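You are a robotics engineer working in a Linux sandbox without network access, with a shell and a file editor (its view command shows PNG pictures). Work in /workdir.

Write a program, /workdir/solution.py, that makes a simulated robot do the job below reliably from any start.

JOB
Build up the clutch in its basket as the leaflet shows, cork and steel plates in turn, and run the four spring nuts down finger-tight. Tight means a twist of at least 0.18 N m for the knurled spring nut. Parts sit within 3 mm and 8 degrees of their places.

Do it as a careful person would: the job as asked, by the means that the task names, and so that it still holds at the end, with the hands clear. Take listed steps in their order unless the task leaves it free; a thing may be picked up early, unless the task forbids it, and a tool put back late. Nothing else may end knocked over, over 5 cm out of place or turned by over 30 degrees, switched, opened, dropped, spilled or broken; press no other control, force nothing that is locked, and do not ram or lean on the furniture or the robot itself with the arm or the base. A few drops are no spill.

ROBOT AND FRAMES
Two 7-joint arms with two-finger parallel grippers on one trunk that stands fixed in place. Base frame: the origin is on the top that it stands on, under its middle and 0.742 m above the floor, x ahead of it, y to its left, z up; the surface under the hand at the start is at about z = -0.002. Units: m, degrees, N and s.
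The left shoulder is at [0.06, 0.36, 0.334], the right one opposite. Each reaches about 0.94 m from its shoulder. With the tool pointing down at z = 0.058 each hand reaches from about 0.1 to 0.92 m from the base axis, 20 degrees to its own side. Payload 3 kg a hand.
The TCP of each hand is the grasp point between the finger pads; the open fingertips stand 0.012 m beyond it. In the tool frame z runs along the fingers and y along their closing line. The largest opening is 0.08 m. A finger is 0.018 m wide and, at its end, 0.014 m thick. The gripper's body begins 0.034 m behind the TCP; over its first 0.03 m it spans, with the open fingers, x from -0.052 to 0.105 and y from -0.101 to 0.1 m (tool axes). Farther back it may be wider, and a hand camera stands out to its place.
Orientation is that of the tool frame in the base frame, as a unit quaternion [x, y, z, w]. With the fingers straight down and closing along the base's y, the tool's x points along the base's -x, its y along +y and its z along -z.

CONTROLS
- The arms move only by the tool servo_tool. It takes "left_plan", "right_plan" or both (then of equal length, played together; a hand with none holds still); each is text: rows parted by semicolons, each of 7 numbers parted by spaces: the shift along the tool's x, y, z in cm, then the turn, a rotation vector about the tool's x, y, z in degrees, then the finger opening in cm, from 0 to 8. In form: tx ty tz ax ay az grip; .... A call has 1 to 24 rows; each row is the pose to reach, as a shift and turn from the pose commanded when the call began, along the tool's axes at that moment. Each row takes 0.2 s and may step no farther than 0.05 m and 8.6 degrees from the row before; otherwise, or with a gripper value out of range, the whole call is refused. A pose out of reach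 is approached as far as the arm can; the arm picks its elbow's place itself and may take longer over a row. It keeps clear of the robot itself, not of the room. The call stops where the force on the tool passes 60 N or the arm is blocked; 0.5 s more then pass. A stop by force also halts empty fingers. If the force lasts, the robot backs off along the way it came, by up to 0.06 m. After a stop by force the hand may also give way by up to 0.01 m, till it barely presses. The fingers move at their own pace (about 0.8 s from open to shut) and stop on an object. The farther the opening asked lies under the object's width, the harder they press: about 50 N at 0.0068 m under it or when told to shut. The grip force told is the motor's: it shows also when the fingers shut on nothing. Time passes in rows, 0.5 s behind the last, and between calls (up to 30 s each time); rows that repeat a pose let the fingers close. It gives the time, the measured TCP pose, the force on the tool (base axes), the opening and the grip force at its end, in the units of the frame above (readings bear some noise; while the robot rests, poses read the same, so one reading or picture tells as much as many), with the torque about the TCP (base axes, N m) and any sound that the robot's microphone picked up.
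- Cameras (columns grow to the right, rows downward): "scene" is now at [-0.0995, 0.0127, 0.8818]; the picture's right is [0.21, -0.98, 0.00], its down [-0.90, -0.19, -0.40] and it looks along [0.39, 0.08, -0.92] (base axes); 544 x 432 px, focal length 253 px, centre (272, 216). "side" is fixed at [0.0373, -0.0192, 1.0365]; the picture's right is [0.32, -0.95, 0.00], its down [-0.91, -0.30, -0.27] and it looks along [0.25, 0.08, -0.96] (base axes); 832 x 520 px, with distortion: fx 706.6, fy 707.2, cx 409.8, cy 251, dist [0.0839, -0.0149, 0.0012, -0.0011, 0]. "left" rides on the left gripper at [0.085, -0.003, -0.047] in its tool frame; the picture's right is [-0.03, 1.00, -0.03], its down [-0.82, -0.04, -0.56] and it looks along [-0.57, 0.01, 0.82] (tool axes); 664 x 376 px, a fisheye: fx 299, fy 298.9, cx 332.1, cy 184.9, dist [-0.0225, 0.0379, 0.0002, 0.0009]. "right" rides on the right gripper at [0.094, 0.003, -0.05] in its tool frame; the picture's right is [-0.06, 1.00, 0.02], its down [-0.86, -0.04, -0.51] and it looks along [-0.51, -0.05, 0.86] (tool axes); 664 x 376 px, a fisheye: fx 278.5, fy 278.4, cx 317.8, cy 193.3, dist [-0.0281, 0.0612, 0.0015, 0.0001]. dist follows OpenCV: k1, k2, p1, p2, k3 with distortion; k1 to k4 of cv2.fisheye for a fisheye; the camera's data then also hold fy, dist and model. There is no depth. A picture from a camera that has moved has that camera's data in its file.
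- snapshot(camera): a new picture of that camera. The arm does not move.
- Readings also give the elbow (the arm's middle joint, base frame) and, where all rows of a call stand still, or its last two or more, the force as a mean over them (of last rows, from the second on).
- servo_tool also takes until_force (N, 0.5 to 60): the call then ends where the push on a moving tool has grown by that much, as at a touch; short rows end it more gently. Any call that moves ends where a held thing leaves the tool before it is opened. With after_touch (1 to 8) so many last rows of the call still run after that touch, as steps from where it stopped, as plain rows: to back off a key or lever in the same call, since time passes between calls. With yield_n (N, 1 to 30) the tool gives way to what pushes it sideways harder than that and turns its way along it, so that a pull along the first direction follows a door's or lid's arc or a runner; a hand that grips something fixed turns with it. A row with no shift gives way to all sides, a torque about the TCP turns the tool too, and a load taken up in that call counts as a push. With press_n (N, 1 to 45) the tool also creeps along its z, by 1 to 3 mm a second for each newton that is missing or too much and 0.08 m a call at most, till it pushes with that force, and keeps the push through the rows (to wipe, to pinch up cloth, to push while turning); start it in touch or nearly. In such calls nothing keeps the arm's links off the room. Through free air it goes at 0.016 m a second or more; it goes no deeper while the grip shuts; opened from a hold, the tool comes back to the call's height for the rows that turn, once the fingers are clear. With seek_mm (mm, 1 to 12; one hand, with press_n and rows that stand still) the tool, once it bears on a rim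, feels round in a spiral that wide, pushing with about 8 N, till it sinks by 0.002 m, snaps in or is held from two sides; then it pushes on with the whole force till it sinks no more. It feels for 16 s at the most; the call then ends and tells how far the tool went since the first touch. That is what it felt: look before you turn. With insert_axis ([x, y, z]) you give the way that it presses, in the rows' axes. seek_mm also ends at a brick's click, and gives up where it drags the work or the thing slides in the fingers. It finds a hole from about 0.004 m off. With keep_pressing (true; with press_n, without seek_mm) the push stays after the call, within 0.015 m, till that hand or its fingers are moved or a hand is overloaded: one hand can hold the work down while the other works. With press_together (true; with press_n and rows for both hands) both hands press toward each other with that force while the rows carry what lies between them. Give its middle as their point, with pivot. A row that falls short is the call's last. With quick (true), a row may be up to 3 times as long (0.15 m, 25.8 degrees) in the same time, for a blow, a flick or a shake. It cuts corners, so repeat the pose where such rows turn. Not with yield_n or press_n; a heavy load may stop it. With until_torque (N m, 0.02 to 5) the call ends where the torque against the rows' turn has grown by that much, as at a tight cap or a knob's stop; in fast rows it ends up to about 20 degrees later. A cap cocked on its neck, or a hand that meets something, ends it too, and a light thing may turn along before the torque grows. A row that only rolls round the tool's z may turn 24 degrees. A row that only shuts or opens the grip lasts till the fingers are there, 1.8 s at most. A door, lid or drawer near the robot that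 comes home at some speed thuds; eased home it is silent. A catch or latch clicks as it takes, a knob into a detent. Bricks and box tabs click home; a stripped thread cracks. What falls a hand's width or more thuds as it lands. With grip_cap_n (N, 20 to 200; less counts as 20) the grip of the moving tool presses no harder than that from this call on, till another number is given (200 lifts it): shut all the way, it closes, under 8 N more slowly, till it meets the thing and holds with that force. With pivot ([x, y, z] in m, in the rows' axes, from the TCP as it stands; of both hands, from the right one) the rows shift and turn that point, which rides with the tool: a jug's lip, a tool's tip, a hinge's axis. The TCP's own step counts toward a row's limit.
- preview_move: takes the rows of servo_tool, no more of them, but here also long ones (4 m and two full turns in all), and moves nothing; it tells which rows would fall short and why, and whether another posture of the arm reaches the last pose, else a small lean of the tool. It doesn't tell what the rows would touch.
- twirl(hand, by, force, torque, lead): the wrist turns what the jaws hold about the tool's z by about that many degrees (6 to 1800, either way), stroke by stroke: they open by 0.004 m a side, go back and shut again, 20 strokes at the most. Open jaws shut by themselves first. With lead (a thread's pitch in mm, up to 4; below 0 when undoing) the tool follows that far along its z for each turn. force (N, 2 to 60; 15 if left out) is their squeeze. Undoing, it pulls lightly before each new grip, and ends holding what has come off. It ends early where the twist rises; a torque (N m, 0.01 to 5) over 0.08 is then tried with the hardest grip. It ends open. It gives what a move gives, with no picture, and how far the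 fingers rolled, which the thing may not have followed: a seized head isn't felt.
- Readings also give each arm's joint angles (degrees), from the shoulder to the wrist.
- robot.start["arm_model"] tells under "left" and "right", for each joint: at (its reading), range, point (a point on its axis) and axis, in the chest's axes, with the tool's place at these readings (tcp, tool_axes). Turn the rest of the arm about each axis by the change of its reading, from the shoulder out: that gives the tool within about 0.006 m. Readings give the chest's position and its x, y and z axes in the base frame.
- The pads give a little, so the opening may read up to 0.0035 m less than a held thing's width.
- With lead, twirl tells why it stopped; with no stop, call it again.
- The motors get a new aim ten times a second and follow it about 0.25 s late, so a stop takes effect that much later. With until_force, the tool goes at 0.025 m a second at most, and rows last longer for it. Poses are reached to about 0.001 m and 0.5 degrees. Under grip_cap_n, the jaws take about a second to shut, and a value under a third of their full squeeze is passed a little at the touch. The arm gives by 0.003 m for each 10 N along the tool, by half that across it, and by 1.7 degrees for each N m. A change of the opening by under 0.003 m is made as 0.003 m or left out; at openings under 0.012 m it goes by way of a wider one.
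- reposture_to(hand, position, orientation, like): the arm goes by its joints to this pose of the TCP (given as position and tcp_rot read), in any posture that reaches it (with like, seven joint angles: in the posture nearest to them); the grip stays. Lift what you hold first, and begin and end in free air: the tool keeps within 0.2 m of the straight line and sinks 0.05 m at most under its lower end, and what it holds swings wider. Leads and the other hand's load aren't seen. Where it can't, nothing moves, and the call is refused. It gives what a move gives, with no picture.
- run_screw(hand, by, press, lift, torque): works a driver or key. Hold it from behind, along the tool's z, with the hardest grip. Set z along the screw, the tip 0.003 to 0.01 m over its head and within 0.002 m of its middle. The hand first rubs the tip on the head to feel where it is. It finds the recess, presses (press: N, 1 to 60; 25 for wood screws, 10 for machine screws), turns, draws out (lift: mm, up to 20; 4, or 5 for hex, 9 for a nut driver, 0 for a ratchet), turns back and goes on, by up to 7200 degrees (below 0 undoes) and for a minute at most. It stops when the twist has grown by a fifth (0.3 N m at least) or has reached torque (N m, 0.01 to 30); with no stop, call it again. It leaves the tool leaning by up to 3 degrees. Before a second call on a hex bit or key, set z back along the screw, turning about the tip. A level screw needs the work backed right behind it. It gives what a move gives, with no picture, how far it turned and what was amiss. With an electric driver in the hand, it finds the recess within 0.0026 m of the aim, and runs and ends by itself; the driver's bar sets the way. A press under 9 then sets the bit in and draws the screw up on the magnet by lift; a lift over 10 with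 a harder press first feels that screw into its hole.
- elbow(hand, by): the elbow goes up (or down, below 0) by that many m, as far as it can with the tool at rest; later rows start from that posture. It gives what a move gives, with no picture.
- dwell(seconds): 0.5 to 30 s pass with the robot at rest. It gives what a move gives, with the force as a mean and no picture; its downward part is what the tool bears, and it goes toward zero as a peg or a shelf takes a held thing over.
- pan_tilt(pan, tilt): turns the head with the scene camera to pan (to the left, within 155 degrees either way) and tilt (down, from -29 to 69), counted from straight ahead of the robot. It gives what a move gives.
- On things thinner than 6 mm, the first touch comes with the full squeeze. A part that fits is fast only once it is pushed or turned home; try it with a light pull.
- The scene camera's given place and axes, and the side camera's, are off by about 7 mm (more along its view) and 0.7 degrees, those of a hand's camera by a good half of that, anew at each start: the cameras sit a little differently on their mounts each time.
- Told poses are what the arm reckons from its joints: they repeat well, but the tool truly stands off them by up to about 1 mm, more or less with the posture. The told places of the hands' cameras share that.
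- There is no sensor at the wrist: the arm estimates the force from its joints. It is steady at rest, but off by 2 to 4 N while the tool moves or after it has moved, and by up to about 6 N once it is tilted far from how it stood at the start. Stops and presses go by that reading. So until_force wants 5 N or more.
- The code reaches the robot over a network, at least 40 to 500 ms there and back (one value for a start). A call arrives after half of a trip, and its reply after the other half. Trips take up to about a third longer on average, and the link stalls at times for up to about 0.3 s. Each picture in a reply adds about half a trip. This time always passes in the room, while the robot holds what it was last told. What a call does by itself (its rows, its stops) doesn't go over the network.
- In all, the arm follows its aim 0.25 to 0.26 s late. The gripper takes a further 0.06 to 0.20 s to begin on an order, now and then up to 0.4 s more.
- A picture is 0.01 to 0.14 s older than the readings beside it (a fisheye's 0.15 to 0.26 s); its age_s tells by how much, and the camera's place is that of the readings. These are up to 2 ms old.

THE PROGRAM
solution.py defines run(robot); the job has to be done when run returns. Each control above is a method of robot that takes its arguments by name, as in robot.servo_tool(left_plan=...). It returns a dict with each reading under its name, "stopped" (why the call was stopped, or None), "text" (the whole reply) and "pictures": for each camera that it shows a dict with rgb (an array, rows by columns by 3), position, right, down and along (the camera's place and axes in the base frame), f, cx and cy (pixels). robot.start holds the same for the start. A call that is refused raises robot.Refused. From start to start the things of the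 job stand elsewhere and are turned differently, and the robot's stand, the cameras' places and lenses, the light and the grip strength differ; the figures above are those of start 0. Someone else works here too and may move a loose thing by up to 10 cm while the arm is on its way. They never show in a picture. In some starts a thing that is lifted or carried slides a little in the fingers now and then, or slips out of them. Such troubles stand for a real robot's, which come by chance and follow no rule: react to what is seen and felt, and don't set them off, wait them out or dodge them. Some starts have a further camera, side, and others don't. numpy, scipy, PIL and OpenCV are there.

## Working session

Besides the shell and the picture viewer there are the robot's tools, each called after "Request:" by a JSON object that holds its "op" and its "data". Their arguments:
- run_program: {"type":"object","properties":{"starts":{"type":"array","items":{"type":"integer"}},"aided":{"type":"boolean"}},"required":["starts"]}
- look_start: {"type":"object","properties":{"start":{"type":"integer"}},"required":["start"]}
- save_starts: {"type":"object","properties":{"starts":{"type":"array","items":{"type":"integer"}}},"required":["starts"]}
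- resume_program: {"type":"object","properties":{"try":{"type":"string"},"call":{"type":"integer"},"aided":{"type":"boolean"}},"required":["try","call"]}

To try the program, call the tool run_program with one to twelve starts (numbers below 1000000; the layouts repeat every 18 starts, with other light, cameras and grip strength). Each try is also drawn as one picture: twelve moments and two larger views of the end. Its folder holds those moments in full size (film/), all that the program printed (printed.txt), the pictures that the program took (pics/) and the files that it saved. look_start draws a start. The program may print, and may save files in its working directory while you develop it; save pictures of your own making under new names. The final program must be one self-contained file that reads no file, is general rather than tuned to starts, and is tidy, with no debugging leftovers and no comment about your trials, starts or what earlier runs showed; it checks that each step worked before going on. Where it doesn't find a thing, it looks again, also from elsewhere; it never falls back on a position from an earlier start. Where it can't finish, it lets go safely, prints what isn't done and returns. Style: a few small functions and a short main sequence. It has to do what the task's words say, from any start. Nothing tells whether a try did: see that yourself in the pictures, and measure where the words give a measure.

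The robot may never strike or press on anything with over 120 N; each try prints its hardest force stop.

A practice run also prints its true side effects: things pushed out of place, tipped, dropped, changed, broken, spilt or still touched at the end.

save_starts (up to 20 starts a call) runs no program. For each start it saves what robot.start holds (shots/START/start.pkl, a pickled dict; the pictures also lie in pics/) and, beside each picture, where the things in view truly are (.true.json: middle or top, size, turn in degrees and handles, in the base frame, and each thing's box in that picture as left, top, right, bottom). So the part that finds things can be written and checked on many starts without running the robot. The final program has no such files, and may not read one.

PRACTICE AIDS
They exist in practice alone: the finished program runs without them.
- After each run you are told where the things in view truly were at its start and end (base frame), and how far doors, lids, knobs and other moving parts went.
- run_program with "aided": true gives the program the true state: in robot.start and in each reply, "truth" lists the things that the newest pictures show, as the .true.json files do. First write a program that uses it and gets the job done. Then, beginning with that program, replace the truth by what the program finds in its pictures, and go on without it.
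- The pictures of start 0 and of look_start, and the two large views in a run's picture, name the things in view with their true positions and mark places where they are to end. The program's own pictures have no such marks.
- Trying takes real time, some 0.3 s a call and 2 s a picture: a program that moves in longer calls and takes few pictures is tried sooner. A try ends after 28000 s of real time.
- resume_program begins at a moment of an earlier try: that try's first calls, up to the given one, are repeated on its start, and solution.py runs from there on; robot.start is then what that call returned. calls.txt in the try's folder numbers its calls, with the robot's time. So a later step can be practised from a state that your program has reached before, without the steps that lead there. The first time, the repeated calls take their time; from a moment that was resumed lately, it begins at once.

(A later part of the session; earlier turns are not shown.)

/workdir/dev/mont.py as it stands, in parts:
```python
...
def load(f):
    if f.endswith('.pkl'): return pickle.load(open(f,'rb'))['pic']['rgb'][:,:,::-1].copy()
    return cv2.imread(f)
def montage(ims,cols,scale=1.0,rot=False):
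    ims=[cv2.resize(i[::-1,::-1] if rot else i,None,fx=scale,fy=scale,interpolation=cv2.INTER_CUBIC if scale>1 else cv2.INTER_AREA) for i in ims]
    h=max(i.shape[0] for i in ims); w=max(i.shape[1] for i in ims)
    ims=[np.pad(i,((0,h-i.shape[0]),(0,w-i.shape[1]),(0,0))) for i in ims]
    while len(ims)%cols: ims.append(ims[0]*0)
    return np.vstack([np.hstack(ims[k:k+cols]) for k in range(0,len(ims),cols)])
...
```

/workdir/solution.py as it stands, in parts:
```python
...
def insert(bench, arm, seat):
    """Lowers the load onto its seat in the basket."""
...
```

Request:
{"op": "run_program", "data": {"starts": [200,201,202,203,204,205,206,207,208,209,210,211], "aided": false}}

```text
start 200: the program ran to its end; ended at 1839 s after 912 calls; force stops 0; side effects: none; picture: runs/043_start200/film.png
truly, at the start (base frame, m): cork-lined plate middle [0.274, 0.19, 0.014], turned -100.0 degrees; toothed steel plate middle [0.244, -0.283, 0.013], turned -103.0 degrees; cork-lined plate middle [0.289, 0.342, 0.014], turned -82.0 degrees; toothed steel plate middle [0.394, -0.292, 0.013], turned -98.0 degrees; cork-lined plate middle [0.44, 0.332, 0.014], turned -80.0 degrees; pressure plate middle [0.427, 0.183, 0.021], turned -96.0 degrees; brass thrust button middle [0.068, -0.115, 0.004], turned -77.0 degrees; clutch spring middle [0.128, 0.063, 0.004], turned 151.0 degrees; clutch spring middle [0.302, -0.179, 0.019], turned -48.0 degrees; clutch spring middle [0.456, -0.19, 0.004], turned -26.0 degrees; clutch spring middle [0.147, -0.045, 0.004], turned 69.0 degrees; knurled spring nut middle [0.363, 0.017, -0.001], turned 19.0 degrees; knurled spring nut middle [0.409, -0.045, -0.001], turned 40.0 degrees; knurled spring nut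 middle [0.341, 0.107, -0.001], turned -27.0 degrees; knurled spring nut middle [0.386, -0.383, -0.001], turned 84.0 degrees; clutch pack leaflet middle [0.591, -0.082, 0.129], turned -95.0 degrees
truly, at the end (base frame, m): cork-lined plate middle [0.262, 0.028, 0.022], turned -50.0 degrees; toothed steel plate middle [0.261, 0.028, 0.025], turned -155.0 degrees; cork-lined plate middle [0.261, 0.028, 0.027], turned -49.0 degrees; toothed steel plate middle [0.261, 0.028, 0.03], turned 56.0 degrees; cork-lined plate middle [0.261, 0.028, 0.032], turned -5.0 degrees; pressure plate middle [0.261, 0.028, 0.042], turned 86.0 degrees; brass thrust button middle [0.261, 0.028, 0.05], turned -21.0 degrees; clutch spring middle [0.29, 0.026, 0.048], turned -152.0 degrees; clutch spring middle [0.26, 0.0, 0.048], turned -38.0 degrees; clutch spring middle [0.264, 0.057, 0.048], turned 59.0 degrees; clutch spring middle [0.233, 0.031, 0.048], turned -175.0 degrees; knurled spring nut middle [0.233, 0.031, 0.064], turned -125.0 degrees; knurled spring nut middle [0.259, 0.0, 0.064], turned -42.0 degrees; knurled spring nut middle [0.29, 0.026, 0.064], turned -165.0 degrees; knurled spring nut middle [0.264, 0.057, 0.064], turned -12.0 degrees

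start 201: the program ran to its end; ended at 1952 s after 1009 calls; force stops 0; side effects: none; picture: runs/043_start201/film.png
truly, at the start (base frame, m): cork-lined plate middle [0.267, 0.243, 0.018], turned -79.0 degrees; toothed steel plate middle [0.28, -0.247, 0.017], turned -86.0 degrees; cork-lined plate middle [0.25, 0.388, 0.018], turned -79.0 degrees; toothed steel plate middle [0.438, -0.235, 0.017], turned -79.0 degrees; cork-lined plate middle [0.387, 0.389, 0.018], turned -86.0 degrees; pressure plate middle [0.422, 0.231, 0.025], turned -76.0 degrees; brass thrust button middle [0.418, -0.017, 0.008], turned -113.0 degrees; clutch spring middle [0.283, -0.11, 0.024], turned 62.0 degrees; clutch spring middle [0.201, -0.172, 0.008], turned -70.0 degrees; clutch spring middle [0.394, 0.099, 0.008], turned -134.0 degrees; clutch spring middle [0.525, -0.228, 0.008], turned 40.0 degrees; knurled spring nut middle [0.21, -0.003, 0.003], turned -122.0 degrees; knurled spring nut middle [0.466, -0.1, 0.019], turned -23.0 degrees; knurled spring nut middle [0.485, -0.31, 0.003], turned -115.0 degrees; knurled spring nut middle [0.346, 0.034, 0.003], turned -63.0 degrees; clutch pack leaflet middle [0.61, 0.054, 0.134], turned -87.0 degrees
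truly, at the end (base frame, m): cork-lined plate middle [0.269, 0.066, 0.028], turned -132.0 degrees; toothed steel plate middle [0.269, 0.066, 0.03], turned -117.0 degrees; cork-lined plate middle [0.269, 0.065, 0.033], turned -86.0 degrees; toothed steel plate middle [0.269, 0.065, 0.036], turned -115.0 degrees; cork-lined plate middle [0.268, 0.066, 0.038], turned -131.0 degrees; pressure plate middle [0.269, 0.065, 0.049], turned -86.0 degrees; brass thrust button middle [0.269, 0.065, 0.057], turned 17.0 degrees; clutch spring middle [0.238, 0.064, 0.055], turned 80.0 degrees; clutch spring middle [0.267, 0.096, 0.055], turned 9.0 degrees; clutch spring middle [0.299, 0.068, 0.055], turned -130.0 degrees; clutch spring middle [0.271, 0.035, 0.055], turned 83.0 degrees; knurled spring nut middle [0.239, 0.063, 0.072], turned 157.0 degrees; knurled spring nut middle [0.267, 0.095, 0.072], turned -91.0 degrees; knurled spring nut middle [0.271, 0.036, 0.072], turned 97.0 degrees; knurled spring nut middle [0.299, 0.067, 0.072], turned 104.0 degrees

start 202: the program ran to its end; ended at 1567 s after 875 calls; force stops 0; side effects: none; picture: runs/043_start202/film.png
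truly, at the start (base frame, m): cork-lined plate middle [0.301, 0.194, 0.017], turned -90.0 degrees; toothed steel plate middle [0.242, -0.297, 0.016], turned -92.0 degrees; cork-lined plate middle [0.305, 0.344, 0.017], turned -102.0 degrees; toothed steel plate middle [0.399, -0.316, 0.016], turned -109.0 degrees; cork-lined plate middle [0.445, 0.293, 0.017], turned -101.0 degrees; pressure plate middle [0.436, 0.174, 0.024], turned -101.0 degrees; brass thrust button middle [0.412, 0.026, 0.007], turned 7.0 degrees; clutch spring middle [0.243, -0.378, 0.007], turned -22.0 degrees; clutch spring middle [0.395, -0.242, 0.004], turned -6.0 degrees; clutch spring middle [0.287, -0.086, 0.007], turned -81.0 degrees; clutch spring middle [0.178, -0.049, 0.007], turned 180.0 degrees; knurled spring nut middle [0.163, -0.2, 0.002], turned -137.0 degrees; knurled spring nut middle [0.136, -0.16, 0.002], turned 74.0 degrees; knurled spring nut middle [0.155, 0.097, 0.002], turned 162.0 degrees; knurled spring nut middle [0.146, -0.003, 0.002], turned -6.0 degrees; clutch pack leaflet middle [0.604, -0.051, 0.135], turned -98.0 degrees
truly, at the end (base frame, m): cork-lined plate middle [0.283, 0.01, 0.025], turned 128.0 degrees; toothed steel plate middle [0.283, 0.011, 0.028], turned -38.0 degrees; cork-lined plate middle [0.283, 0.011, 0.035], turned 174.0 degrees; toothed steel plate middle [0.283, 0.011, 0.033], turned -66.0 degrees; cork-lined plate middle [0.283, 0.01, 0.03], turned -52.0 degrees; pressure plate middle [0.283, 0.01, 0.045], turned -97.0 degrees; brass thrust button middle [0.283, 0.01, 0.053], turned 150.0 degrees; clutch spring middle [0.287, 0.039, 0.051], turned 31.0 degrees; clutch spring middle [0.28, -0.017, 0.051], turned -3.0 degrees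; clutch spring middle [0.255, 0.013, 0.051], turned -86.0 degrees; clutch spring middle [0.311, 0.007, 0.051], turned 112.0 degrees; knurled spring nut middle [0.287, 0.038, 0.067], turned 68.0 degrees; knurled spring nut middle [0.28, -0.017, 0.067], turned -105.0 degrees; knurled spring nut middle [0.311, 0.007, 0.067], turned -148.0 degrees; knurled spring nut middle [0.256, 0.014, 0.067], turned -129.0 degrees

start 203: the program ran to its end; ended at 2901 s after 1319 calls; force stops 0; side effects: none; picture: runs/043_start203/film.png
truly, at the start (base frame, m): cork-lined plate middle [0.257, 0.152, 0.018], turned -89.0 degrees; toothed steel plate middle [0.314, -0.328, 0.017], turned -87.0 degrees; cork-lined plate middle [0.262, 0.286, 0.018], turned -92.0 degrees; toothed steel plate middle [0.439, -0.317, 0.017], turned -87.0 degrees; cork-lined plate middle [0.381, 0.281, 0.018], turned -87.0 degrees; pressure plate middle [0.402, 0.138, 0.025], turned -82.0 degrees; brass thrust button middle [0.224, -0.212, 0.007], turned -150.0 degrees; clutch spring middle [0.53, -0.256, 0.007], turned 115.0 degrees; clutch spring middle [0.533, -0.358, 0.007], turned 154.0 degrees; clutch spring middle [0.434, -0.077, 0.007], turned -149.0 degrees; clutch spring middle [0.471, -0.129, 0.022], turned 46.0 degrees; knurled spring nut middle [0.246, 0.039, 0.003], turned -95.0 degrees; knurled spring nut middle [0.368, 0.046, 0.003], turned 93.0 degrees; knurled spring nut middle [0.44, 0.018, 0.003], turned 119.0 degrees; knurled spring nut middle [0.376, -0.003, 0.003], turned -42.0 degrees; clutch pack leaflet middle [0.619, 0.004, 0.128], turned -86.0 degrees
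truly, at the end (base frame, m): cork-lined plate middle [0.293, -0.018, 0.026], turned -131.0 degrees; toothed steel plate middle [0.293, -0.019, 0.028], turned -58.0 degrees; cork-lined plate middle [0.294, -0.018, 0.031], turned 4.0 degrees; toothed steel plate middle [0.293, -0.018, 0.033], turned -57.0 degrees; cork-lined plate middle [0.293, -0.019, 0.036], turned -131.0 degrees; pressure plate middle [0.293, -0.018, 0.046], turned 4.0 degrees; brass thrust button middle [0.294, -0.018, 0.053], turned -116.0 degrees; clutch spring middle [0.291, 0.01, 0.051], turned 178.0 degrees; clutch spring middle [0.295, -0.046, 0.051], turned -112.0 degrees; clutch spring middle [0.321, -0.016, 0.051], turned -145.0 degrees; clutch spring middle [0.265, -0.02, 0.051], turned -10.0 degrees; knurled spring nut middle [0.321, -0.017, 0.067], turned -56.0 degrees; knurled spring nut middle [0.291, 0.009, 0.067], turned -4.0 degrees; knurled spring nut middle [0.295, -0.046, 0.067], turned -99.0 degrees; knurled spring nut middle [0.265, -0.02, 0.067], turned -123.0 degrees

start 204: the program ran to its end; ended at 1567 s after 883 calls; force stops 0; side effects: none; picture: runs/043_start204/film.png
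truly, at the start (base frame, m): cork-lined plate middle [0.296, 0.17, 0.014], turned -82.0 degrees; toothed steel plate middle [0.289, -0.314, 0.013], turned -83.0 degrees; cork-lined plate middle [0.308, 0.312, 0.014], turned -90.0 degrees; toothed steel plate middle [0.464, -0.314, 0.013], turned -85.0 degrees; cork-lined plate middle [0.439, 0.304, 0.014], turned -93.0 degrees; pressure plate middle [0.428, 0.165, 0.021], turned -97.0 degrees; brass thrust button middle [0.461, -0.057, 0.004], turned 60.0 degrees; clutch spring middle [0.403, -0.175, 0.02], turned -167.0 degrees; clutch spring middle [0.215, -0.095, 0.004], turned 5.0 degrees; clutch spring middle [0.341, -0.088, 0.004], turned -150.0 degrees; clutch spring middle [0.307, -0.134, 0.02], turned 56.0 degrees; knurled spring nut middle [0.227, 0.021, -0.001], turned 157.0 degrees; knurled spring nut middle [0.462, 0.035, -0.001], turned 94.0 degrees; knurled spring nut middle [0.191, 0.062, -0.001], turned -170.0 degrees; knurled spring nut middle [0.207, -0.152, -0.001], turned 77.0 degrees; clutch pack leaflet middle [0.641, 0.012, 0.134], turned -89.0 degrees
truly, at the end (base frame, m): cork-lined plate middle [0.303, -0.002, 0.023], turned -44.0 degrees; toothed steel plate middle [0.304, -0.003, 0.026], turned -29.0 degrees; cork-lined plate middle [0.304, -0.002, 0.029], turned -134.0 degrees; toothed steel plate middle [0.303, -0.002, 0.031], turned -148.0 degrees; cork-lined plate middle [0.304, -0.002, 0.034], turned -44.0 degrees; pressure plate middle [0.303, -0.002, 0.044], turned -179.0 degrees; brass thrust button middle [0.303, -0.002, 0.052], turned 61.0 degrees; clutch spring middle [0.304, -0.031, 0.05], turned 166.0 degrees; clutch spring middle [0.273, -0.002, 0.05], turned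 -55.0 degrees; clutch spring middle [0.332, -0.001, 0.05], turned -147.0 degrees; clutch spring middle [0.302, 0.028, 0.05], turned 57.0 degrees; knurled spring nut middle [0.333, -0.002, 0.067], turned -169.0 degrees; knurled spring nut middle [0.303, 0.027, 0.067], turned 115.0 degrees; knurled spring nut middle [0.274, -0.003, 0.067], turned -83.0 degrees; knurled spring nut middle [0.304, -0.032, 0.067], turned -165.0 degrees

start 205: the program ran to its end; ended at 1792 s after 980 calls; force stops 0; side effects: none; picture: runs/043_start205/film.png
truly, at the start (base frame, m): cork-lined plate middle [0.259, 0.249, 0.011], turned -83.0 degrees; toothed steel plate middle [0.241, -0.231, 0.01], turned -91.0 degrees; cork-lined plate middle [0.27, 0.377, 0.011], turned -93.0 degrees; toothed steel plate middle [0.374, -0.23, 0.01], turned -88.0 degrees; cork-lined plate middle [0.405, 0.395, 0.011], turned -91.0 degrees; pressure plate middle [0.415, 0.244, 0.018], turned -88.0 degrees; brass thrust button middle [0.312, 0.017, 0.001], turned -106.0 degrees; clutch spring middle [0.263, -0.073, 0.016], turned -65.0 degrees; clutch spring middle [0.205, -0.309, 0.001], turned 156.0 degrees; clutch spring middle [0.46, 0.016, 0.001], turned 21.0 degrees; clutch spring middle [0.471, -0.025, 0.001], turned 89.0 degrees; knurled spring nut middle [0.391, 0.085, -0.004], turned 69.0 degrees; knurled spring nut middle [0.169, -0.077, -0.004], turned -101.0 degrees; knurled spring nut middle [0.386, 0.131, -0.004], turned 145.0 degrees; knurled spring nut middle [0.327, 0.123, -0.004], turned 75.0 degrees; clutch pack leaflet middle [0.586, 0.077, 0.125], turned -91.0 degrees
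truly, at the end (base frame, m): cork-lined plate middle [0.259, 0.083, 0.019], turned -46.0 degrees; toothed steel plate middle [0.259, 0.083, 0.022], turned -31.0 degrees; cork-lined plate middle [0.26, 0.083, 0.025], turned -136.0 degrees; toothed steel plate middle [0.259, 0.083, 0.027], turned -31.0 degrees; cork-lined plate middle [0.259, 0.082, 0.03], turned -47.0 degrees; pressure plate middle [0.26, 0.082, 0.04], turned 89.0 degrees; brass thrust button middle [0.26, 0.081, 0.047], turned 164.0 degrees; clutch spring middle [0.231, 0.083, 0.045], turned -83.0 degrees; clutch spring middle [0.26, 0.111, 0.045], turned 122.0 degrees; clutch spring middle [0.288, 0.082, 0.045], turned 123.0 degrees; clutch spring middle [0.259, 0.053, 0.045], turned 10.0 degrees; knurled spring nut middle [0.288, 0.082, 0.062], turned 126.0 degrees; knurled spring nut middle [0.26, 0.111, 0.062], turned 72.0 degrees; knurled spring nut middle [0.259, 0.054, 0.062], turned -123.0 degrees; knurled spring nut middle [0.231, 0.083, 0.062], turned -169.0 degrees

start 206: the program ran to its end; ended at 2128 s after 1206 calls; force stops 0; side effects: none; picture: runs/043_start206/film.png
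truly, at the start (base frame, m): cork-lined plate middle [0.278, 0.178, 0.018], turned -83.0 degrees; toothed steel plate middle [0.242, -0.292, 0.017], turned -95.0 degrees; cork-lined plate middle [0.307, 0.337, 0.018], turned -97.0 degrees; toothed steel plate middle [0.376, -0.284, 0.017], turned -99.0 degrees; cork-lined plate middle [0.438, 0.316, 0.018], turned -103.0 degrees; pressure plate middle [0.455, 0.167, 0.025], turned -102.0 degrees; brass thrust button middle [0.462, -0.097, 0.008], turned -25.0 degrees; clutch spring middle [0.469, -0.247, 0.008], turned 117.0 degrees; clutch spring middle [0.337, -0.379, 0.008], turned -15.0 degrees; clutch spring middle [0.391, 0.018, 0.008], turned -106.0 degrees; clutch spring middle [0.379, 0.055, 0.008], turned 46.0 degrees; knurled spring nut middle [0.372, -0.059, 0.003], turned -32.0 degrees; knurled spring nut middle [0.318, -0.21, 0.003], turned -110.0 degrees; knurled spring nut middle [0.166, 0.102, 0.003], turned 30.0 degrees; knurled spring nut middle [0.202, 0.023, 0.003], turned -5.0 degrees; clutch pack leaflet middle [0.602, -0.018, 0.12], turned -100.0 degrees
truly, at the end (base frame, m): cork-lined plate middle [0.28, 0.024, 0.027], turned 128.0 degrees; toothed steel plate middle [0.28, 0.023, 0.03], turned -68.0 degrees; cork-lined plate middle [0.28, 0.024, 0.032], turned -97.0 degrees; toothed steel plate middle [0.28, 0.024, 0.035], turned 22.0 degrees; cork-lined plate middle [0.281, 0.023, 0.038], turned -142.0 degrees; pressure plate middle [0.279, 0.023, 0.048], turned 173.0 degrees; brass thrust button middle [0.28, 0.023, 0.056], turned -5.0 degrees; clutch spring middle [0.277, -0.006, 0.054], turned -175.0 degrees; clutch spring middle [0.283, 0.052, 0.054], turned -37.0 degrees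; clutch spring middle [0.309, 0.02, 0.054], turned -144.0 degrees; clutch spring middle [0.25, 0.027, 0.054], turned 53.0 degrees; knurled spring nut middle [0.276, -0.006, 0.071], turned -143.0 degrees; knurled spring nut middle [0.283, 0.053, 0.071], turned 70.0 degrees; knurled spring nut middle [0.309, 0.02, 0.071], turned -165.0 degrees; knurled spring nut middle [0.251, 0.027, 0.071], turned -82.0 degrees

start 207: the program ran to its end; ended at 2752 s after 1439 calls; force stops 1, the hardest at 60 N; side effects: none; picture: runs/043_start207/film.png
truly, at the start (base frame, m): cork-lined plate middle [0.31, 0.205, 0.02], turned -83.0 degrees; toothed steel plate middle [0.294, -0.287, 0.02], turned -88.0 degrees; cork-lined plate middle [0.289, 0.335, 0.02], turned -97.0 degrees; toothed steel plate middle [0.445, -0.294, 0.02], turned -92.0 degrees; cork-lined plate middle [0.442, 0.339, 0.02], turned -85.0 degrees; pressure plate middle [0.446, 0.191, 0.027], turned -90.0 degrees; brass thrust button middle [0.224, -0.113, 0.01], turned 33.0 degrees; clutch spring middle [0.474, 0.052, 0.01], turned 160.0 degrees; clutch spring middle [0.257, -0.035, 0.01], turned -63.0 degrees; clutch spring middle [0.175, -0.187, 0.01], turned 97.0 degrees; clutch spring middle [0.2, -0.009, 0.01], turned 127.0 degrees; knurled spring nut middle [0.169, -0.056, 0.005], turned -5.0 degrees; knurled spring nut middle [0.429, -0.114, 0.02], turned 123.0 degrees; knurled spring nut middle [0.53, -0.205, 0.005], turned -106.0 degrees; knurled spring nut middle [0.171, -0.151, 0.005], turned 1.0 degrees; clutch pack leaflet middle [0.631, 0.018, 0.124], turned -91.0 degrees
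truly, at the end (base frame, m): cork-lined plate middle [0.305, 0.025, 0.028], turned 179.0 degrees; toothed steel plate middle [0.305, 0.025, 0.031], turned -61.0 degrees; cork-lined plate middle [0.304, 0.025, 0.033], turned -136.0 degrees; toothed steel plate middle [0.305, 0.025, 0.036], turned -152.0 degrees; cork-lined plate middle [0.304, 0.025, 0.038], turned -136.0 degrees; pressure plate middle [0.305, 0.024, 0.048], turned -92.0 degrees; brass thrust button middle [0.304, 0.024, 0.055], turned 167.0 degrees; clutch spring middle [0.305, -0.003, 0.054], turned -142.0 degrees; clutch spring middle [0.277, 0.025, 0.054], turned -7.0 degrees; clutch spring middle [0.306, 0.052, 0.054], turned 126.0 degrees; clutch spring middle [0.332, 0.024, 0.054], turned 47.0 degrees; knurled spring nut middle [0.277, 0.025, 0.069], turned -174.0 degrees; knurled spring nut middle [0.332, 0.024, 0.069], turned -64.0 degrees; knurled spring nut middle [0.305, 0.053, 0.069], turned -2.0 degrees; knurled spring nut middle [0.304, -0.003, 0.069], turned 131.0 degrees

start 208: the program ran to its end; ended at 1935 s after 1056 calls; force stops 0; side effects: none; picture: runs/043_start208/film.png
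truly, at the start (base frame, m): cork-lined plate middle [0.256, 0.254, 0.012], turned -100.0 degrees; toothed steel plate middle [0.3, -0.236, 0.011], turned -85.0 degrees; cork-lined plate middle [0.238, 0.393, 0.012], turned -82.0 degrees; toothed steel plate middle [0.431, -0.229, 0.011], turned -100.0 degrees; cork-lined plate middle [0.394, 0.412, 0.012], turned -81.0 degrees; pressure plate middle [0.425, 0.254, 0.019], turned -77.0 degrees; brass thrust button middle [0.22, -0.172, 0.002], turned -25.0 degrees; clutch spring middle [0.455, 0.123, 0.002], turned 142.0 degrees; clutch spring middle [0.159, 0.057, 0.002], turned -138.0 degrees; clutch spring middle [0.334, -0.333, 0.002], turned 50.0 degrees; clutch spring middle [0.347, -0.07, 0.018], turned 107.0 degrees; knurled spring nut middle [0.155, 0.231, -0.003], turned 82.0 degrees; knurled spring nut middle [0.192, -0.084, -0.003], turned -177.0 degrees; knurled spring nut middle [0.369, 0.041, -0.003], turned -97.0 degrees; knurled spring nut middle [0.302, 0.001, -0.003], turned 76.0 degrees; clutch pack leaflet middle [0.609, 0.103, 0.122], turned -85.0 degrees
truly, at the end (base frame, m): cork-lined plate middle [0.283, 0.076, 0.022], turned -40.0 degrees; toothed steel plate middle [0.284, 0.076, 0.024], turned -115.0 degrees; cork-lined plate middle [0.284, 0.077, 0.027], turned 4.0 degrees; toothed steel plate middle [0.284, 0.076, 0.029], turned -54.0 degrees; cork-lined plate middle [0.283, 0.075, 0.032], turned -131.0 degrees; pressure plate middle [0.283, 0.077, 0.042], turned -85.0 degrees; brass thrust button middle [0.283, 0.077, 0.05], turned 130.0 degrees; clutch spring middle [0.281, 0.106, 0.048], turned -110.0 degrees; clutch spring middle [0.313, 0.079, 0.048], turned 91.0 degrees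; clutch spring middle [0.286, 0.046, 0.048], turned 82.0 degrees; clutch spring middle [0.254, 0.074, 0.048], turned 110.0 degrees; knurled spring nut middle [0.286, 0.047, 0.065], turned 121.0 degrees; knurled spring nut middle [0.281, 0.106, 0.065], turned -169.0 degrees; knurled spring nut middle [0.254, 0.074, 0.065], turned -78.0 degrees; knurled spring nut middle [0.313, 0.079, 0.065], turned 143.0 degrees

start 209: the program ran to its end; ended at 1613 s after 871 calls; force stops 0; side effects: none; picture: runs/043_start209/film.png
truly, at the start (base frame, m): cork-lined plate middle [0.245, 0.264, 0.02], turned -87.0 degrees; toothed steel plate middle [0.276, -0.233, 0.019], turned -92.0 degrees; cork-lined plate middle [0.232, 0.401, 0.02], turned -72.0 degrees; toothed steel plate middle [0.42, -0.23, 0.019], turned -88.0 degrees; cork-lined plate middle [0.386, 0.381, 0.02], turned -77.0 degrees; pressure plate middle [0.382, 0.246, 0.026], turned -79.0 degrees; brass thrust button middle [0.493, -0.206, 0.009], turned -20.0 degrees; clutch spring middle [0.271, -0.114, 0.024], turned 152.0 degrees; clutch spring middle [0.231, 0.003, 0.009], turned 67.0 degrees; clutch spring middle [0.163, -0.001, 0.009], turned -70.0 degrees; clutch spring middle [0.383, 0.164, 0.009], turned -168.0 degrees; knurled spring nut middle [0.272, -0.147, 0.005], turned -74.0 degrees; knurled spring nut middle [0.409, -0.068, 0.019], turned -1.0 degrees; knurled spring nut middle [0.176, -0.1, 0.005], turned 157.0 degrees; knurled spring nut middle [0.351, 0.013, 0.005], turned -84.0 degrees; clutch pack leaflet middle [0.604, 0.105, 0.141], turned -89.0 degrees
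truly, at the end (base frame, m): cork-lined plate middle [0.27, 0.077, 0.027], turned 1.0 degrees; toothed steel plate middle [0.27, 0.078, 0.03], turned 31.0 degrees; cork-lined plate middle [0.271, 0.077, 0.037], turned 2.0 degrees; toothed steel plate middle [0.27, 0.078, 0.035], turned -59.0 degrees; cork-lined plate middle [0.271, 0.077, 0.032], turned -133.0 degrees; pressure plate middle [0.27, 0.077, 0.047], turned -88.0 degrees; brass thrust button middle [0.271, 0.077, 0.054], turned 13.0 degrees; clutch spring middle [0.272, 0.05, 0.053], turned 153.0 degrees; clutch spring middle [0.299, 0.078, 0.053], turned 83.0 degrees; clutch spring middle [0.243, 0.077, 0.053], turned -159.0 degrees; clutch spring middle [0.27, 0.106, 0.053], turned -166.0 degrees; knurled spring nut middle [0.271, 0.05, 0.068], turned -110.0 degrees; knurled spring nut middle [0.243, 0.076, 0.068], turned -69.0 degrees; knurled spring nut middle [0.27, 0.105, 0.068], turned -148.0 degrees; knurled spring nut middle [0.298, 0.078, 0.068], turned -132.0 degrees

start 210: the program ran to its end; ended at 2263 s after 1225 calls; force stops 0; side effects: none; picture: runs/043_start210/film.png
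truly, at the start (base frame, m): cork-lined plate middle [0.271, 0.201, 0.019], turned -92.0 degrees; toothed steel plate middle [0.273, -0.274, 0.018], turned -75.0 degrees; cork-lined plate middle [0.312, 0.352, 0.019], turned -103.0 degrees; toothed steel plate middle [0.433, -0.28, 0.018], turned -90.0 degrees; cork-lined plate middle [0.438, 0.347, 0.019], turned -90.0 degrees; pressure plate middle [0.433, 0.199, 0.026], turned -86.0 degrees; brass thrust button middle [0.32, -0.118, 0.025], turned -131.0 degrees; clutch spring middle [0.193, 0.023, 0.009], turned -37.0 degrees; clutch spring middle [0.413, -0.114, 0.025], turned -99.0 degrees; clutch spring middle [0.227, 0.098, 0.006], turned 53.0 degrees; clutch spring middle [0.259, -0.041, 0.009], turned 168.0 degrees; knurled spring nut middle [0.445, -0.047, 0.004], turned -13.0 degrees; knurled spring nut middle [0.282, 0.11, 0.004], turned -9.0 degrees; knurled spring nut middle [0.433, -0.359, 0.004], turned -113.0 degrees; knurled spring nut middle [0.204, -0.044, 0.004], turned -114.0 degrees; clutch pack leaflet middle [0.614, -0.001, 0.126], turned -90.0 degrees
truly, at the end (base frame, m): cork-lined plate middle [0.296, 0.033, 0.029], turned -136.0 degrees; toothed steel plate middle [0.296, 0.034, 0.031], turned -151.0 degrees; cork-lined plate middle [0.296, 0.034, 0.034], turned 89.0 degrees; toothed steel plate middle [0.295, 0.033, 0.037], turned -151.0 degrees; cork-lined plate middle [0.296, 0.034, 0.039], turned -135.0 degrees; pressure plate middle [0.296, 0.034, 0.05], turned -91.0 degrees; brass thrust button middle [0.296, 0.034, 0.058], turned 71.0 degrees; clutch spring middle [0.265, 0.034, 0.056], turned 7.0 degrees; clutch spring middle [0.295, 0.004, 0.056], turned -85.0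 degrees; clutch spring middle [0.296, 0.064, 0.056], turned 56.0 degrees; clutch spring middle [0.326, 0.034, 0.056], turned -156.0 degrees; knurled spring nut middle [0.296, 0.063, 0.073], turned -131.0 degrees; knurled spring nut middle [0.326, 0.033, 0.073], turned -128.0 degrees; knurled spring nut middle [0.295, 0.003, 0.073], turned 79.0 degrees; knurled spring nut middle [0.266, 0.033, 0.073], turned 26.0 degrees

start 211: the program ran to its end; ended at 2346 s after 1324 calls; force stops 0; side effects: none; picture: runs/043_start211/film.png
truly, at the start (base frame, m): cork-lined plate middle [0.267, 0.249, 0.013], turned -96.0 degrees; toothed steel plate middle [0.252, -0.231, 0.012], turned -109.0 degrees; cork-lined plate middle [0.271, 0.403, 0.013], turned -77.0 degrees; toothed steel plate middle [0.383, -0.229, 0.012], turned -81.0 degrees; cork-lined plate middle [0.414, 0.381, 0.013], turned -95.0 degrees; pressure plate middle [0.397, 0.26, 0.02], turned -106.0 degrees; brass thrust button middle [0.315, -0.152, 0.003], turned 13.0 degrees; clutch spring middle [0.135, -0.041, 0.003], turned 73.0 degrees; clutch spring middle [0.155, 0.032, 0.003], turned -135.0 degrees; clutch spring middle [0.208, -0.006, 0.003], turned -34.0 degrees; clutch spring middle [0.45, 0.073, 0.003], turned 49.0 degrees; knurled spring nut middle [0.274, -0.083, 0.013], turned -101.0 degrees; knurled spring nut middle [0.385, -0.06, 0.013], turned -171.0 degrees; knurled spring nut middle [0.191, 0.053, -0.002], turned -11.0 degrees; knurled spring nut middle [0.433, 0.117, -0.002], turned 62.0 degrees; clutch pack leaflet middle [0.58, 0.078, 0.121], turned -94.0 degrees
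truly, at the end (base frame, m): cork-lined plate middle [0.263, 0.085, 0.021], turned 43.0 degrees; toothed steel plate middle [0.264, 0.086, 0.024], turned 117.0 degrees; cork-lined plate middle [0.264, 0.086, 0.026], turned -136.0 degrees; toothed steel plate middle [0.264, 0.085, 0.029], turned 59.0 degrees; cork-lined plate middle [0.263, 0.085, 0.031], turned 178.0 degrees; pressure plate middle [0.263, 0.085, 0.042], turned 178.0 degrees; brass thrust button middle [0.263, 0.085, 0.049], turned 145.0 degrees; clutch spring middle [0.262, 0.056, 0.047], turned 11.0 degrees; clutch spring middle [0.292, 0.084, 0.047], turned 134.0 degrees; clutch spring middle [0.235, 0.086, 0.047], turned 39.0 degrees; clutch spring middle [0.264, 0.113, 0.047], turned 137.0 degrees; knurled spring nut middle [0.292, 0.084, 0.064], turned -117.0 degrees; knurled spring nut middle [0.264, 0.114, 0.064], turned 111.0 degrees; knurled spring nut middle [0.235, 0.086, 0.064], turned 98.0 degrees; knurled spring nut middle [0.262, 0.056, 0.064], turned -157.0 degrees
```

View /workdir/runs/043_start207/film.png

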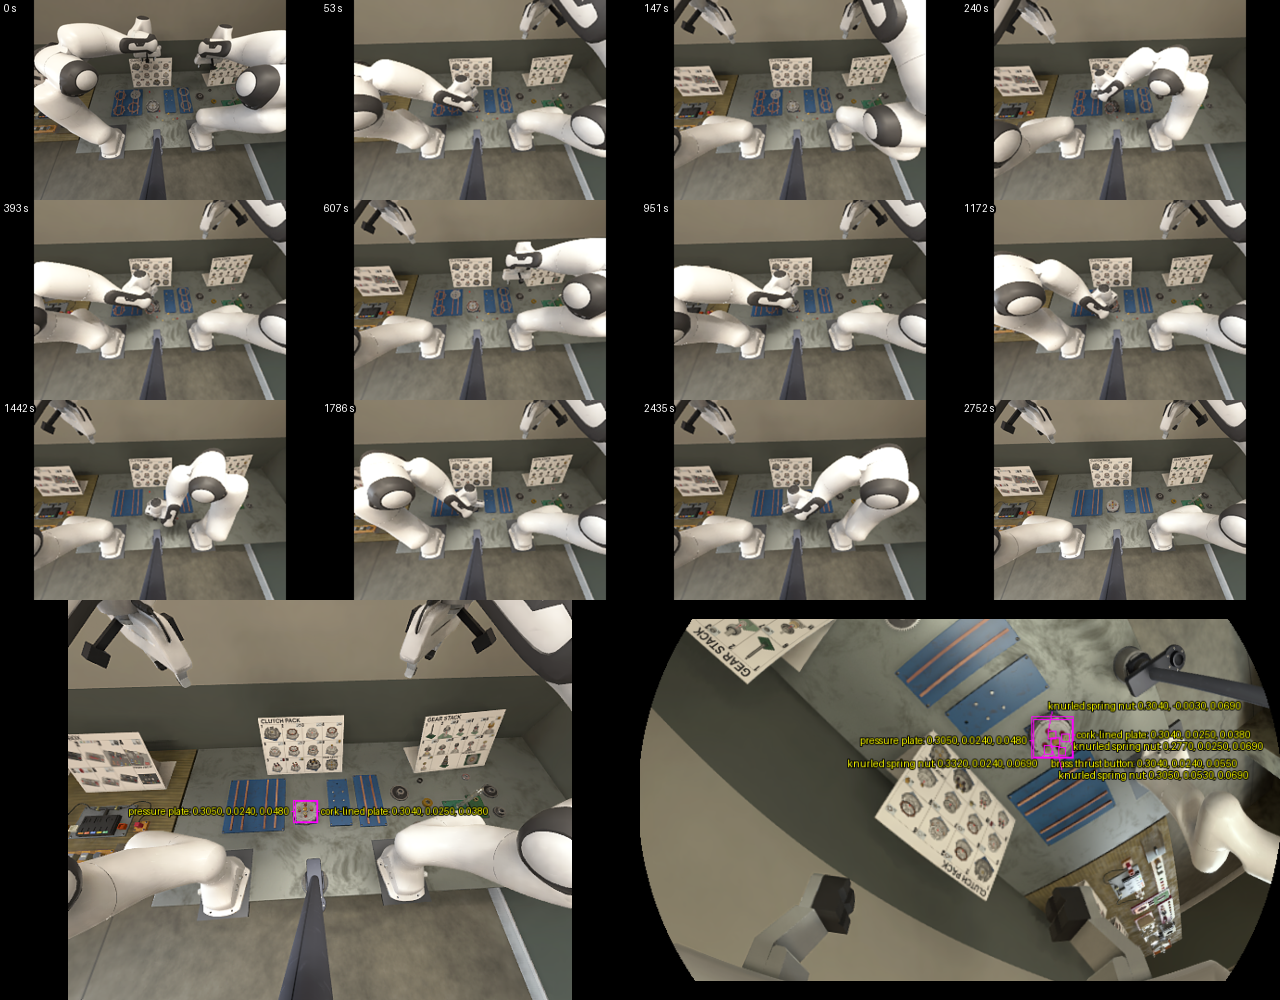

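```bash
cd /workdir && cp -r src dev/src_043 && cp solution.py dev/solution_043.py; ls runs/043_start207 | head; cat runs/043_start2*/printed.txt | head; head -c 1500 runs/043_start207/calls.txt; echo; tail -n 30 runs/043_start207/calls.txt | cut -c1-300
```

```text
calls.txt
film
film.png
pics
printed.txt
solution.py
1 1.2 s servo_tool
2 2.1 s servo_tool
3 6.0 s servo_tool
4 7.5 s servo_tool
5 8.4 s servo_tool
6 11.6 s servo_tool
7 12.5 s servo_tool
8 16.4 s servo_tool
9 16.5 s snapshot
10 17.4 s servo_tool
11 20.7 s servo_tool
12 20.9 s snapshot
13 21.8 s servo_tool
14 25.1 s servo_tool
15 25.5 s snapshot
16 26.4 s servo_tool
17 31.9 s servo_tool
18 32.1 s snapshot
19 33.1 s servo_tool
20 35.9 s servo_tool
21 36.1 s snapshot
22 37.0 s servo_tool
23 39.7 s servo_tool
24 39.8 s snapshot
25 40.7 s servo_tool
26 44.6 s servo_tool
27 44.8 s snapshot
28 45.7 s servo_tool
29 48.4 s servo_tool
30 48.5 s snapshot
31 49.5 s servo_tool
32 53.1 s servo_tool
33 53.3 s snapshot
34 56.3 s servo_tool
35 61.2 s servo_tool
36 63.3 s reposture_to
37 64.1 s servo_tool
38 68.0 s servo_tool
39 68.2 s snapshot
40 69.1 s servo_tool
41 72.3 s servo_tool
42 73.2 s reposture_to
43 73.4 s snapshot
44 74.3 s servo_tool
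45 77.6 s servo_tool
46 78.9 s reposture_to
47 79.1 s snapshot
48 80.0 s servo_tool
49 85.5 s servo_tool
50 85.7 s snapshot
51 86.6 s servo_tool
52 89.5 s servo_tool
53 89.6 s snapshot
54 90.5 s servo_tool
55 93.2 s servo_tool
56 93.3 s snapshot
57 94.2 s servo_tool
58 98.2 s servo_tool
59 98.3 s snapshot
60 99.2 s servo_tool
61 101.9 s servo_tool
62 102.1 s snapshot
63 103.0 s servo_tool
64 106.7 s servo_tool
65 106.8 s snapshot
66 119.8 s preview_move
67 122.9 s servo_tool
68 123.0 s snapshot
69 123.3 s preview_move
70 126.7 s servo_tool
71 126.9 s snapshot
72 127.1 s preview_move
73 131.8 s servo_t
1410 2681.6 s servo_tool
1411 2685.1 s servo_tool
1412 2688.1 s servo_tool
1413 2691.1 s servo_tool
1414 2694.1 s servo_tool
1415 2697.4 s servo_tool
1416 2700.4 s servo_tool
1417 2703.4 s servo_tool
1418 2706.9 s servo_tool
1419 2710.2 s servo_tool
1420 2713.4 s servo_tool
1421 2716.5 s servo_tool
1422 2719.9 s servo_tool
1423 2723.1 s servo_tool
1424 2725.3 s servo_tool
1425 2727.2 s servo_tool
1426 2728.9 s servo_tool
1427 2730.1 s servo_tool
1428 2730.3 s preview_move
1429 2734.0 s servo_tool
1430 2734.1 s snapshot
1431 2734.4 s preview_move
1432 2736.7 s servo_tool
1433 2736.8 s snapshot
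1434 2737.1 s preview_move
1435 2742.4 s servo_tool
1436 2742.6 s snapshot
1437 2744.1 s servo_tool
1438 2749.2 s servo_tool
1439 2751.6 s reposture_to
```

```bash
cd /workdir && ls runs/043_start207/pics | head -5; ls runs/043_start207/pics | wc -l; cat runs/043_start207/pics/$(ls runs/043_start207/pics | grep json | sed -n 30p); for s in 200 201 202 203 204 205 206 207 208 209 210 211; do echo $s $(grep -c snapshot runs/043_start$s/calls.txt) $(ls runs/043_start$s/pics | grep -c png); done; cat dev/mont.py; df -h /workdir | tail -1
```

```text
000_left.json
000_left.png
000_right.json
000_right.png
000_scene.json
568
{"position": [0.2006, -0.0673, 0.1681], "right": [-0.3916, 0.9184, -0.0566], "down": [0.7056, 0.3391, 0.6221], "along": [0.5906, 0.2037, -0.7809], "f": 283.4, "cx": 351.9, "cy": 188.1, "fy": 283.3, "dist": [-0.0324, 0.0562, -0.0003, -0.0005], "model": "fisheye", "age_s": 0.195}200 162 166
201 192 196
202 163 167
203 280 284
204 162 166
205 194 198
206 253 257
207 280 284
208 192 196
209 162 166
210 256 260
211 282 286
import sys,pickle,cv2,numpy as np
def load(f):
    if f.endswith('.pkl'): return pickle.load(open(f,'rb'))['pic']['rgb'][:,:,::-1].copy()
    return cv2.imread(f)
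def montage(ims,cols,scale=1.0,rot=False):
    ims=[cv2.resize(i[::-1,::-1] if rot else i,None,fx=scale,fy=scale,interpolation=cv2.INTER_CUBIC if scale>1 else cv2.INTER_AREA) for i in ims]
    h=max(i.shape[0] for i in ims); w=max(i.shape[1] for i in ims)
    ims=[np.pad(i,((0,h-i.shape[0]),(0,w-i.shape[1]),(0,0))) for i in ims]
    while len(ims)%cols: ims.append(ims[0]*0)
    return np.vstack([np.hstack(ims[k:k+cols]) for k in range(0,len(ims),cols)])
if __name__=='__main__':
    out,cols,scale,rot=sys.argv[1:5]
    cv2.imwrite(out,montage([load(f) for f in sys.argv[5:]],int(cols),float(scale),int(rot)))
/dev/vda        252G   21G   62G  25% /
```

```bash
cd /workdir && cmp solution.py dev/solution_043.py && cat > dev/t34.py <<'EOF'
# lists the re-surveys of clean runs and the pictures just before each
import sys,glob,json,os,numpy as np,cv2
sys.path.insert(0,'/workdir/dev')
from mont import montage
ims=[]
for run in sys.argv[1:]:
    fs=[f for f in sorted(glob.glob(f'/workdir/runs/{run}/pics/*.json')) if not os.path.basename(f).startswith('000')]
    P=np.array([json.load(open(f))['position'] for f in fs])*1000
    first=[i for i,p in enumerate(P) if min(np.linalg.norm(p-P[0]),np.linalg.norm(p-P[9]))<6]
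    starts=[i for i in first if i>9 and i-9 not in first]
    print(run,len(fs),starts)
    for i in starts:
        for k in (-8,-7,-5,-4):
            im=cv2.imread(fs[i+k][:-4]+'png')[:,40:-40].copy()
            cv2.putText(im,f'{run[-3:]}:{i+k+1}',(5,30),0,1,(0,255,255),2); ims.append(im)
if ims: cv2.imwrite('/workdir/v/a.png',montage(ims,4,0.6))
EOF
ls -d v dev/v 2>/dev/null; python3 dev/t34.py 043_start{200,201,202,203,204,205,206,208,209}
```

```text
v
043_start200 162 []
043_start201 192 [70]
043_start202 163 []
043_start203 280 [110, 141, 186, 223]
043_start204 162 []
043_start205 194 [116]
043_start206 253 [32, 104, 221]
043_start208 192 [100]
043_start209 162 []
```

View /workdir/v/a.png

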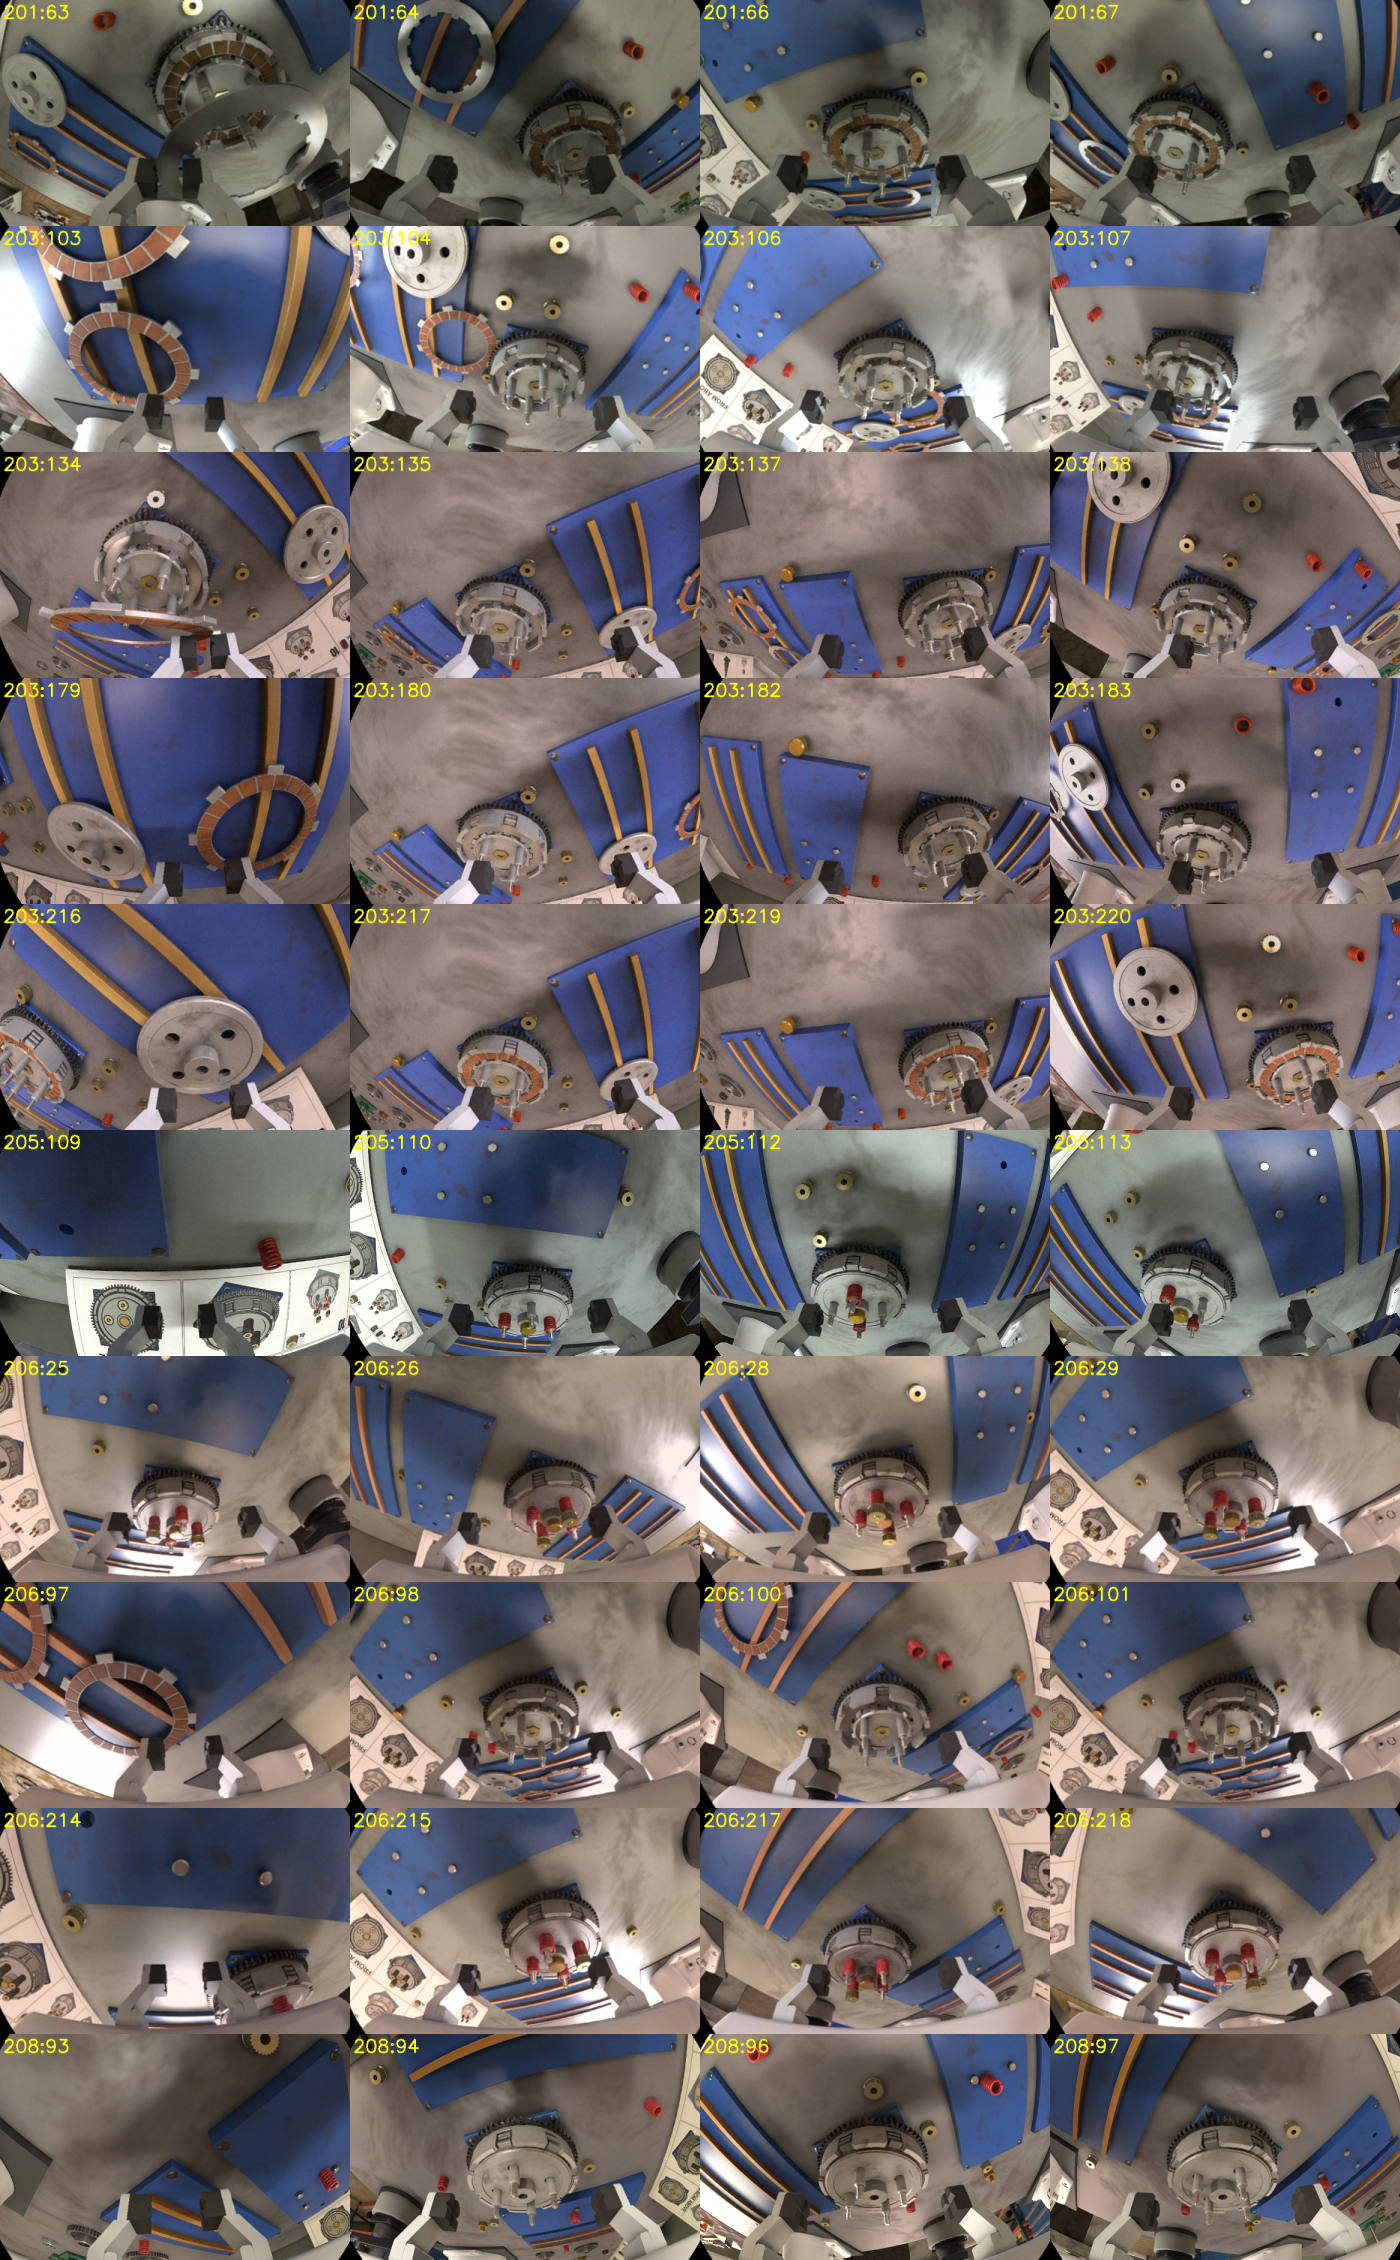

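```bash
cd /workdir && sed -i "s|sorted(glob.glob(f'/workdir/runs/{run}/pics/\*.json'))|sorted(glob.glob(f'/workdir/runs/{run}/pics/*.json'),key=lambda f:int(os.path.basename(f).split('_')[0]))|; s|montage(ims,4,0.6)|montage(ims,4,0.5)|; s|(-8,-7,-5,-4)|(-8,-7)|" dev/t34.py && python3 dev/t34.py 043_start{206,207,210,211}
```

```text
043_start206 253 [53, 170, 211]
043_start207 280 [37, 75, 112, 250]
043_start210 256 [46, 115, 144]
043_start211 282 [46, 83, 122, 159]
```

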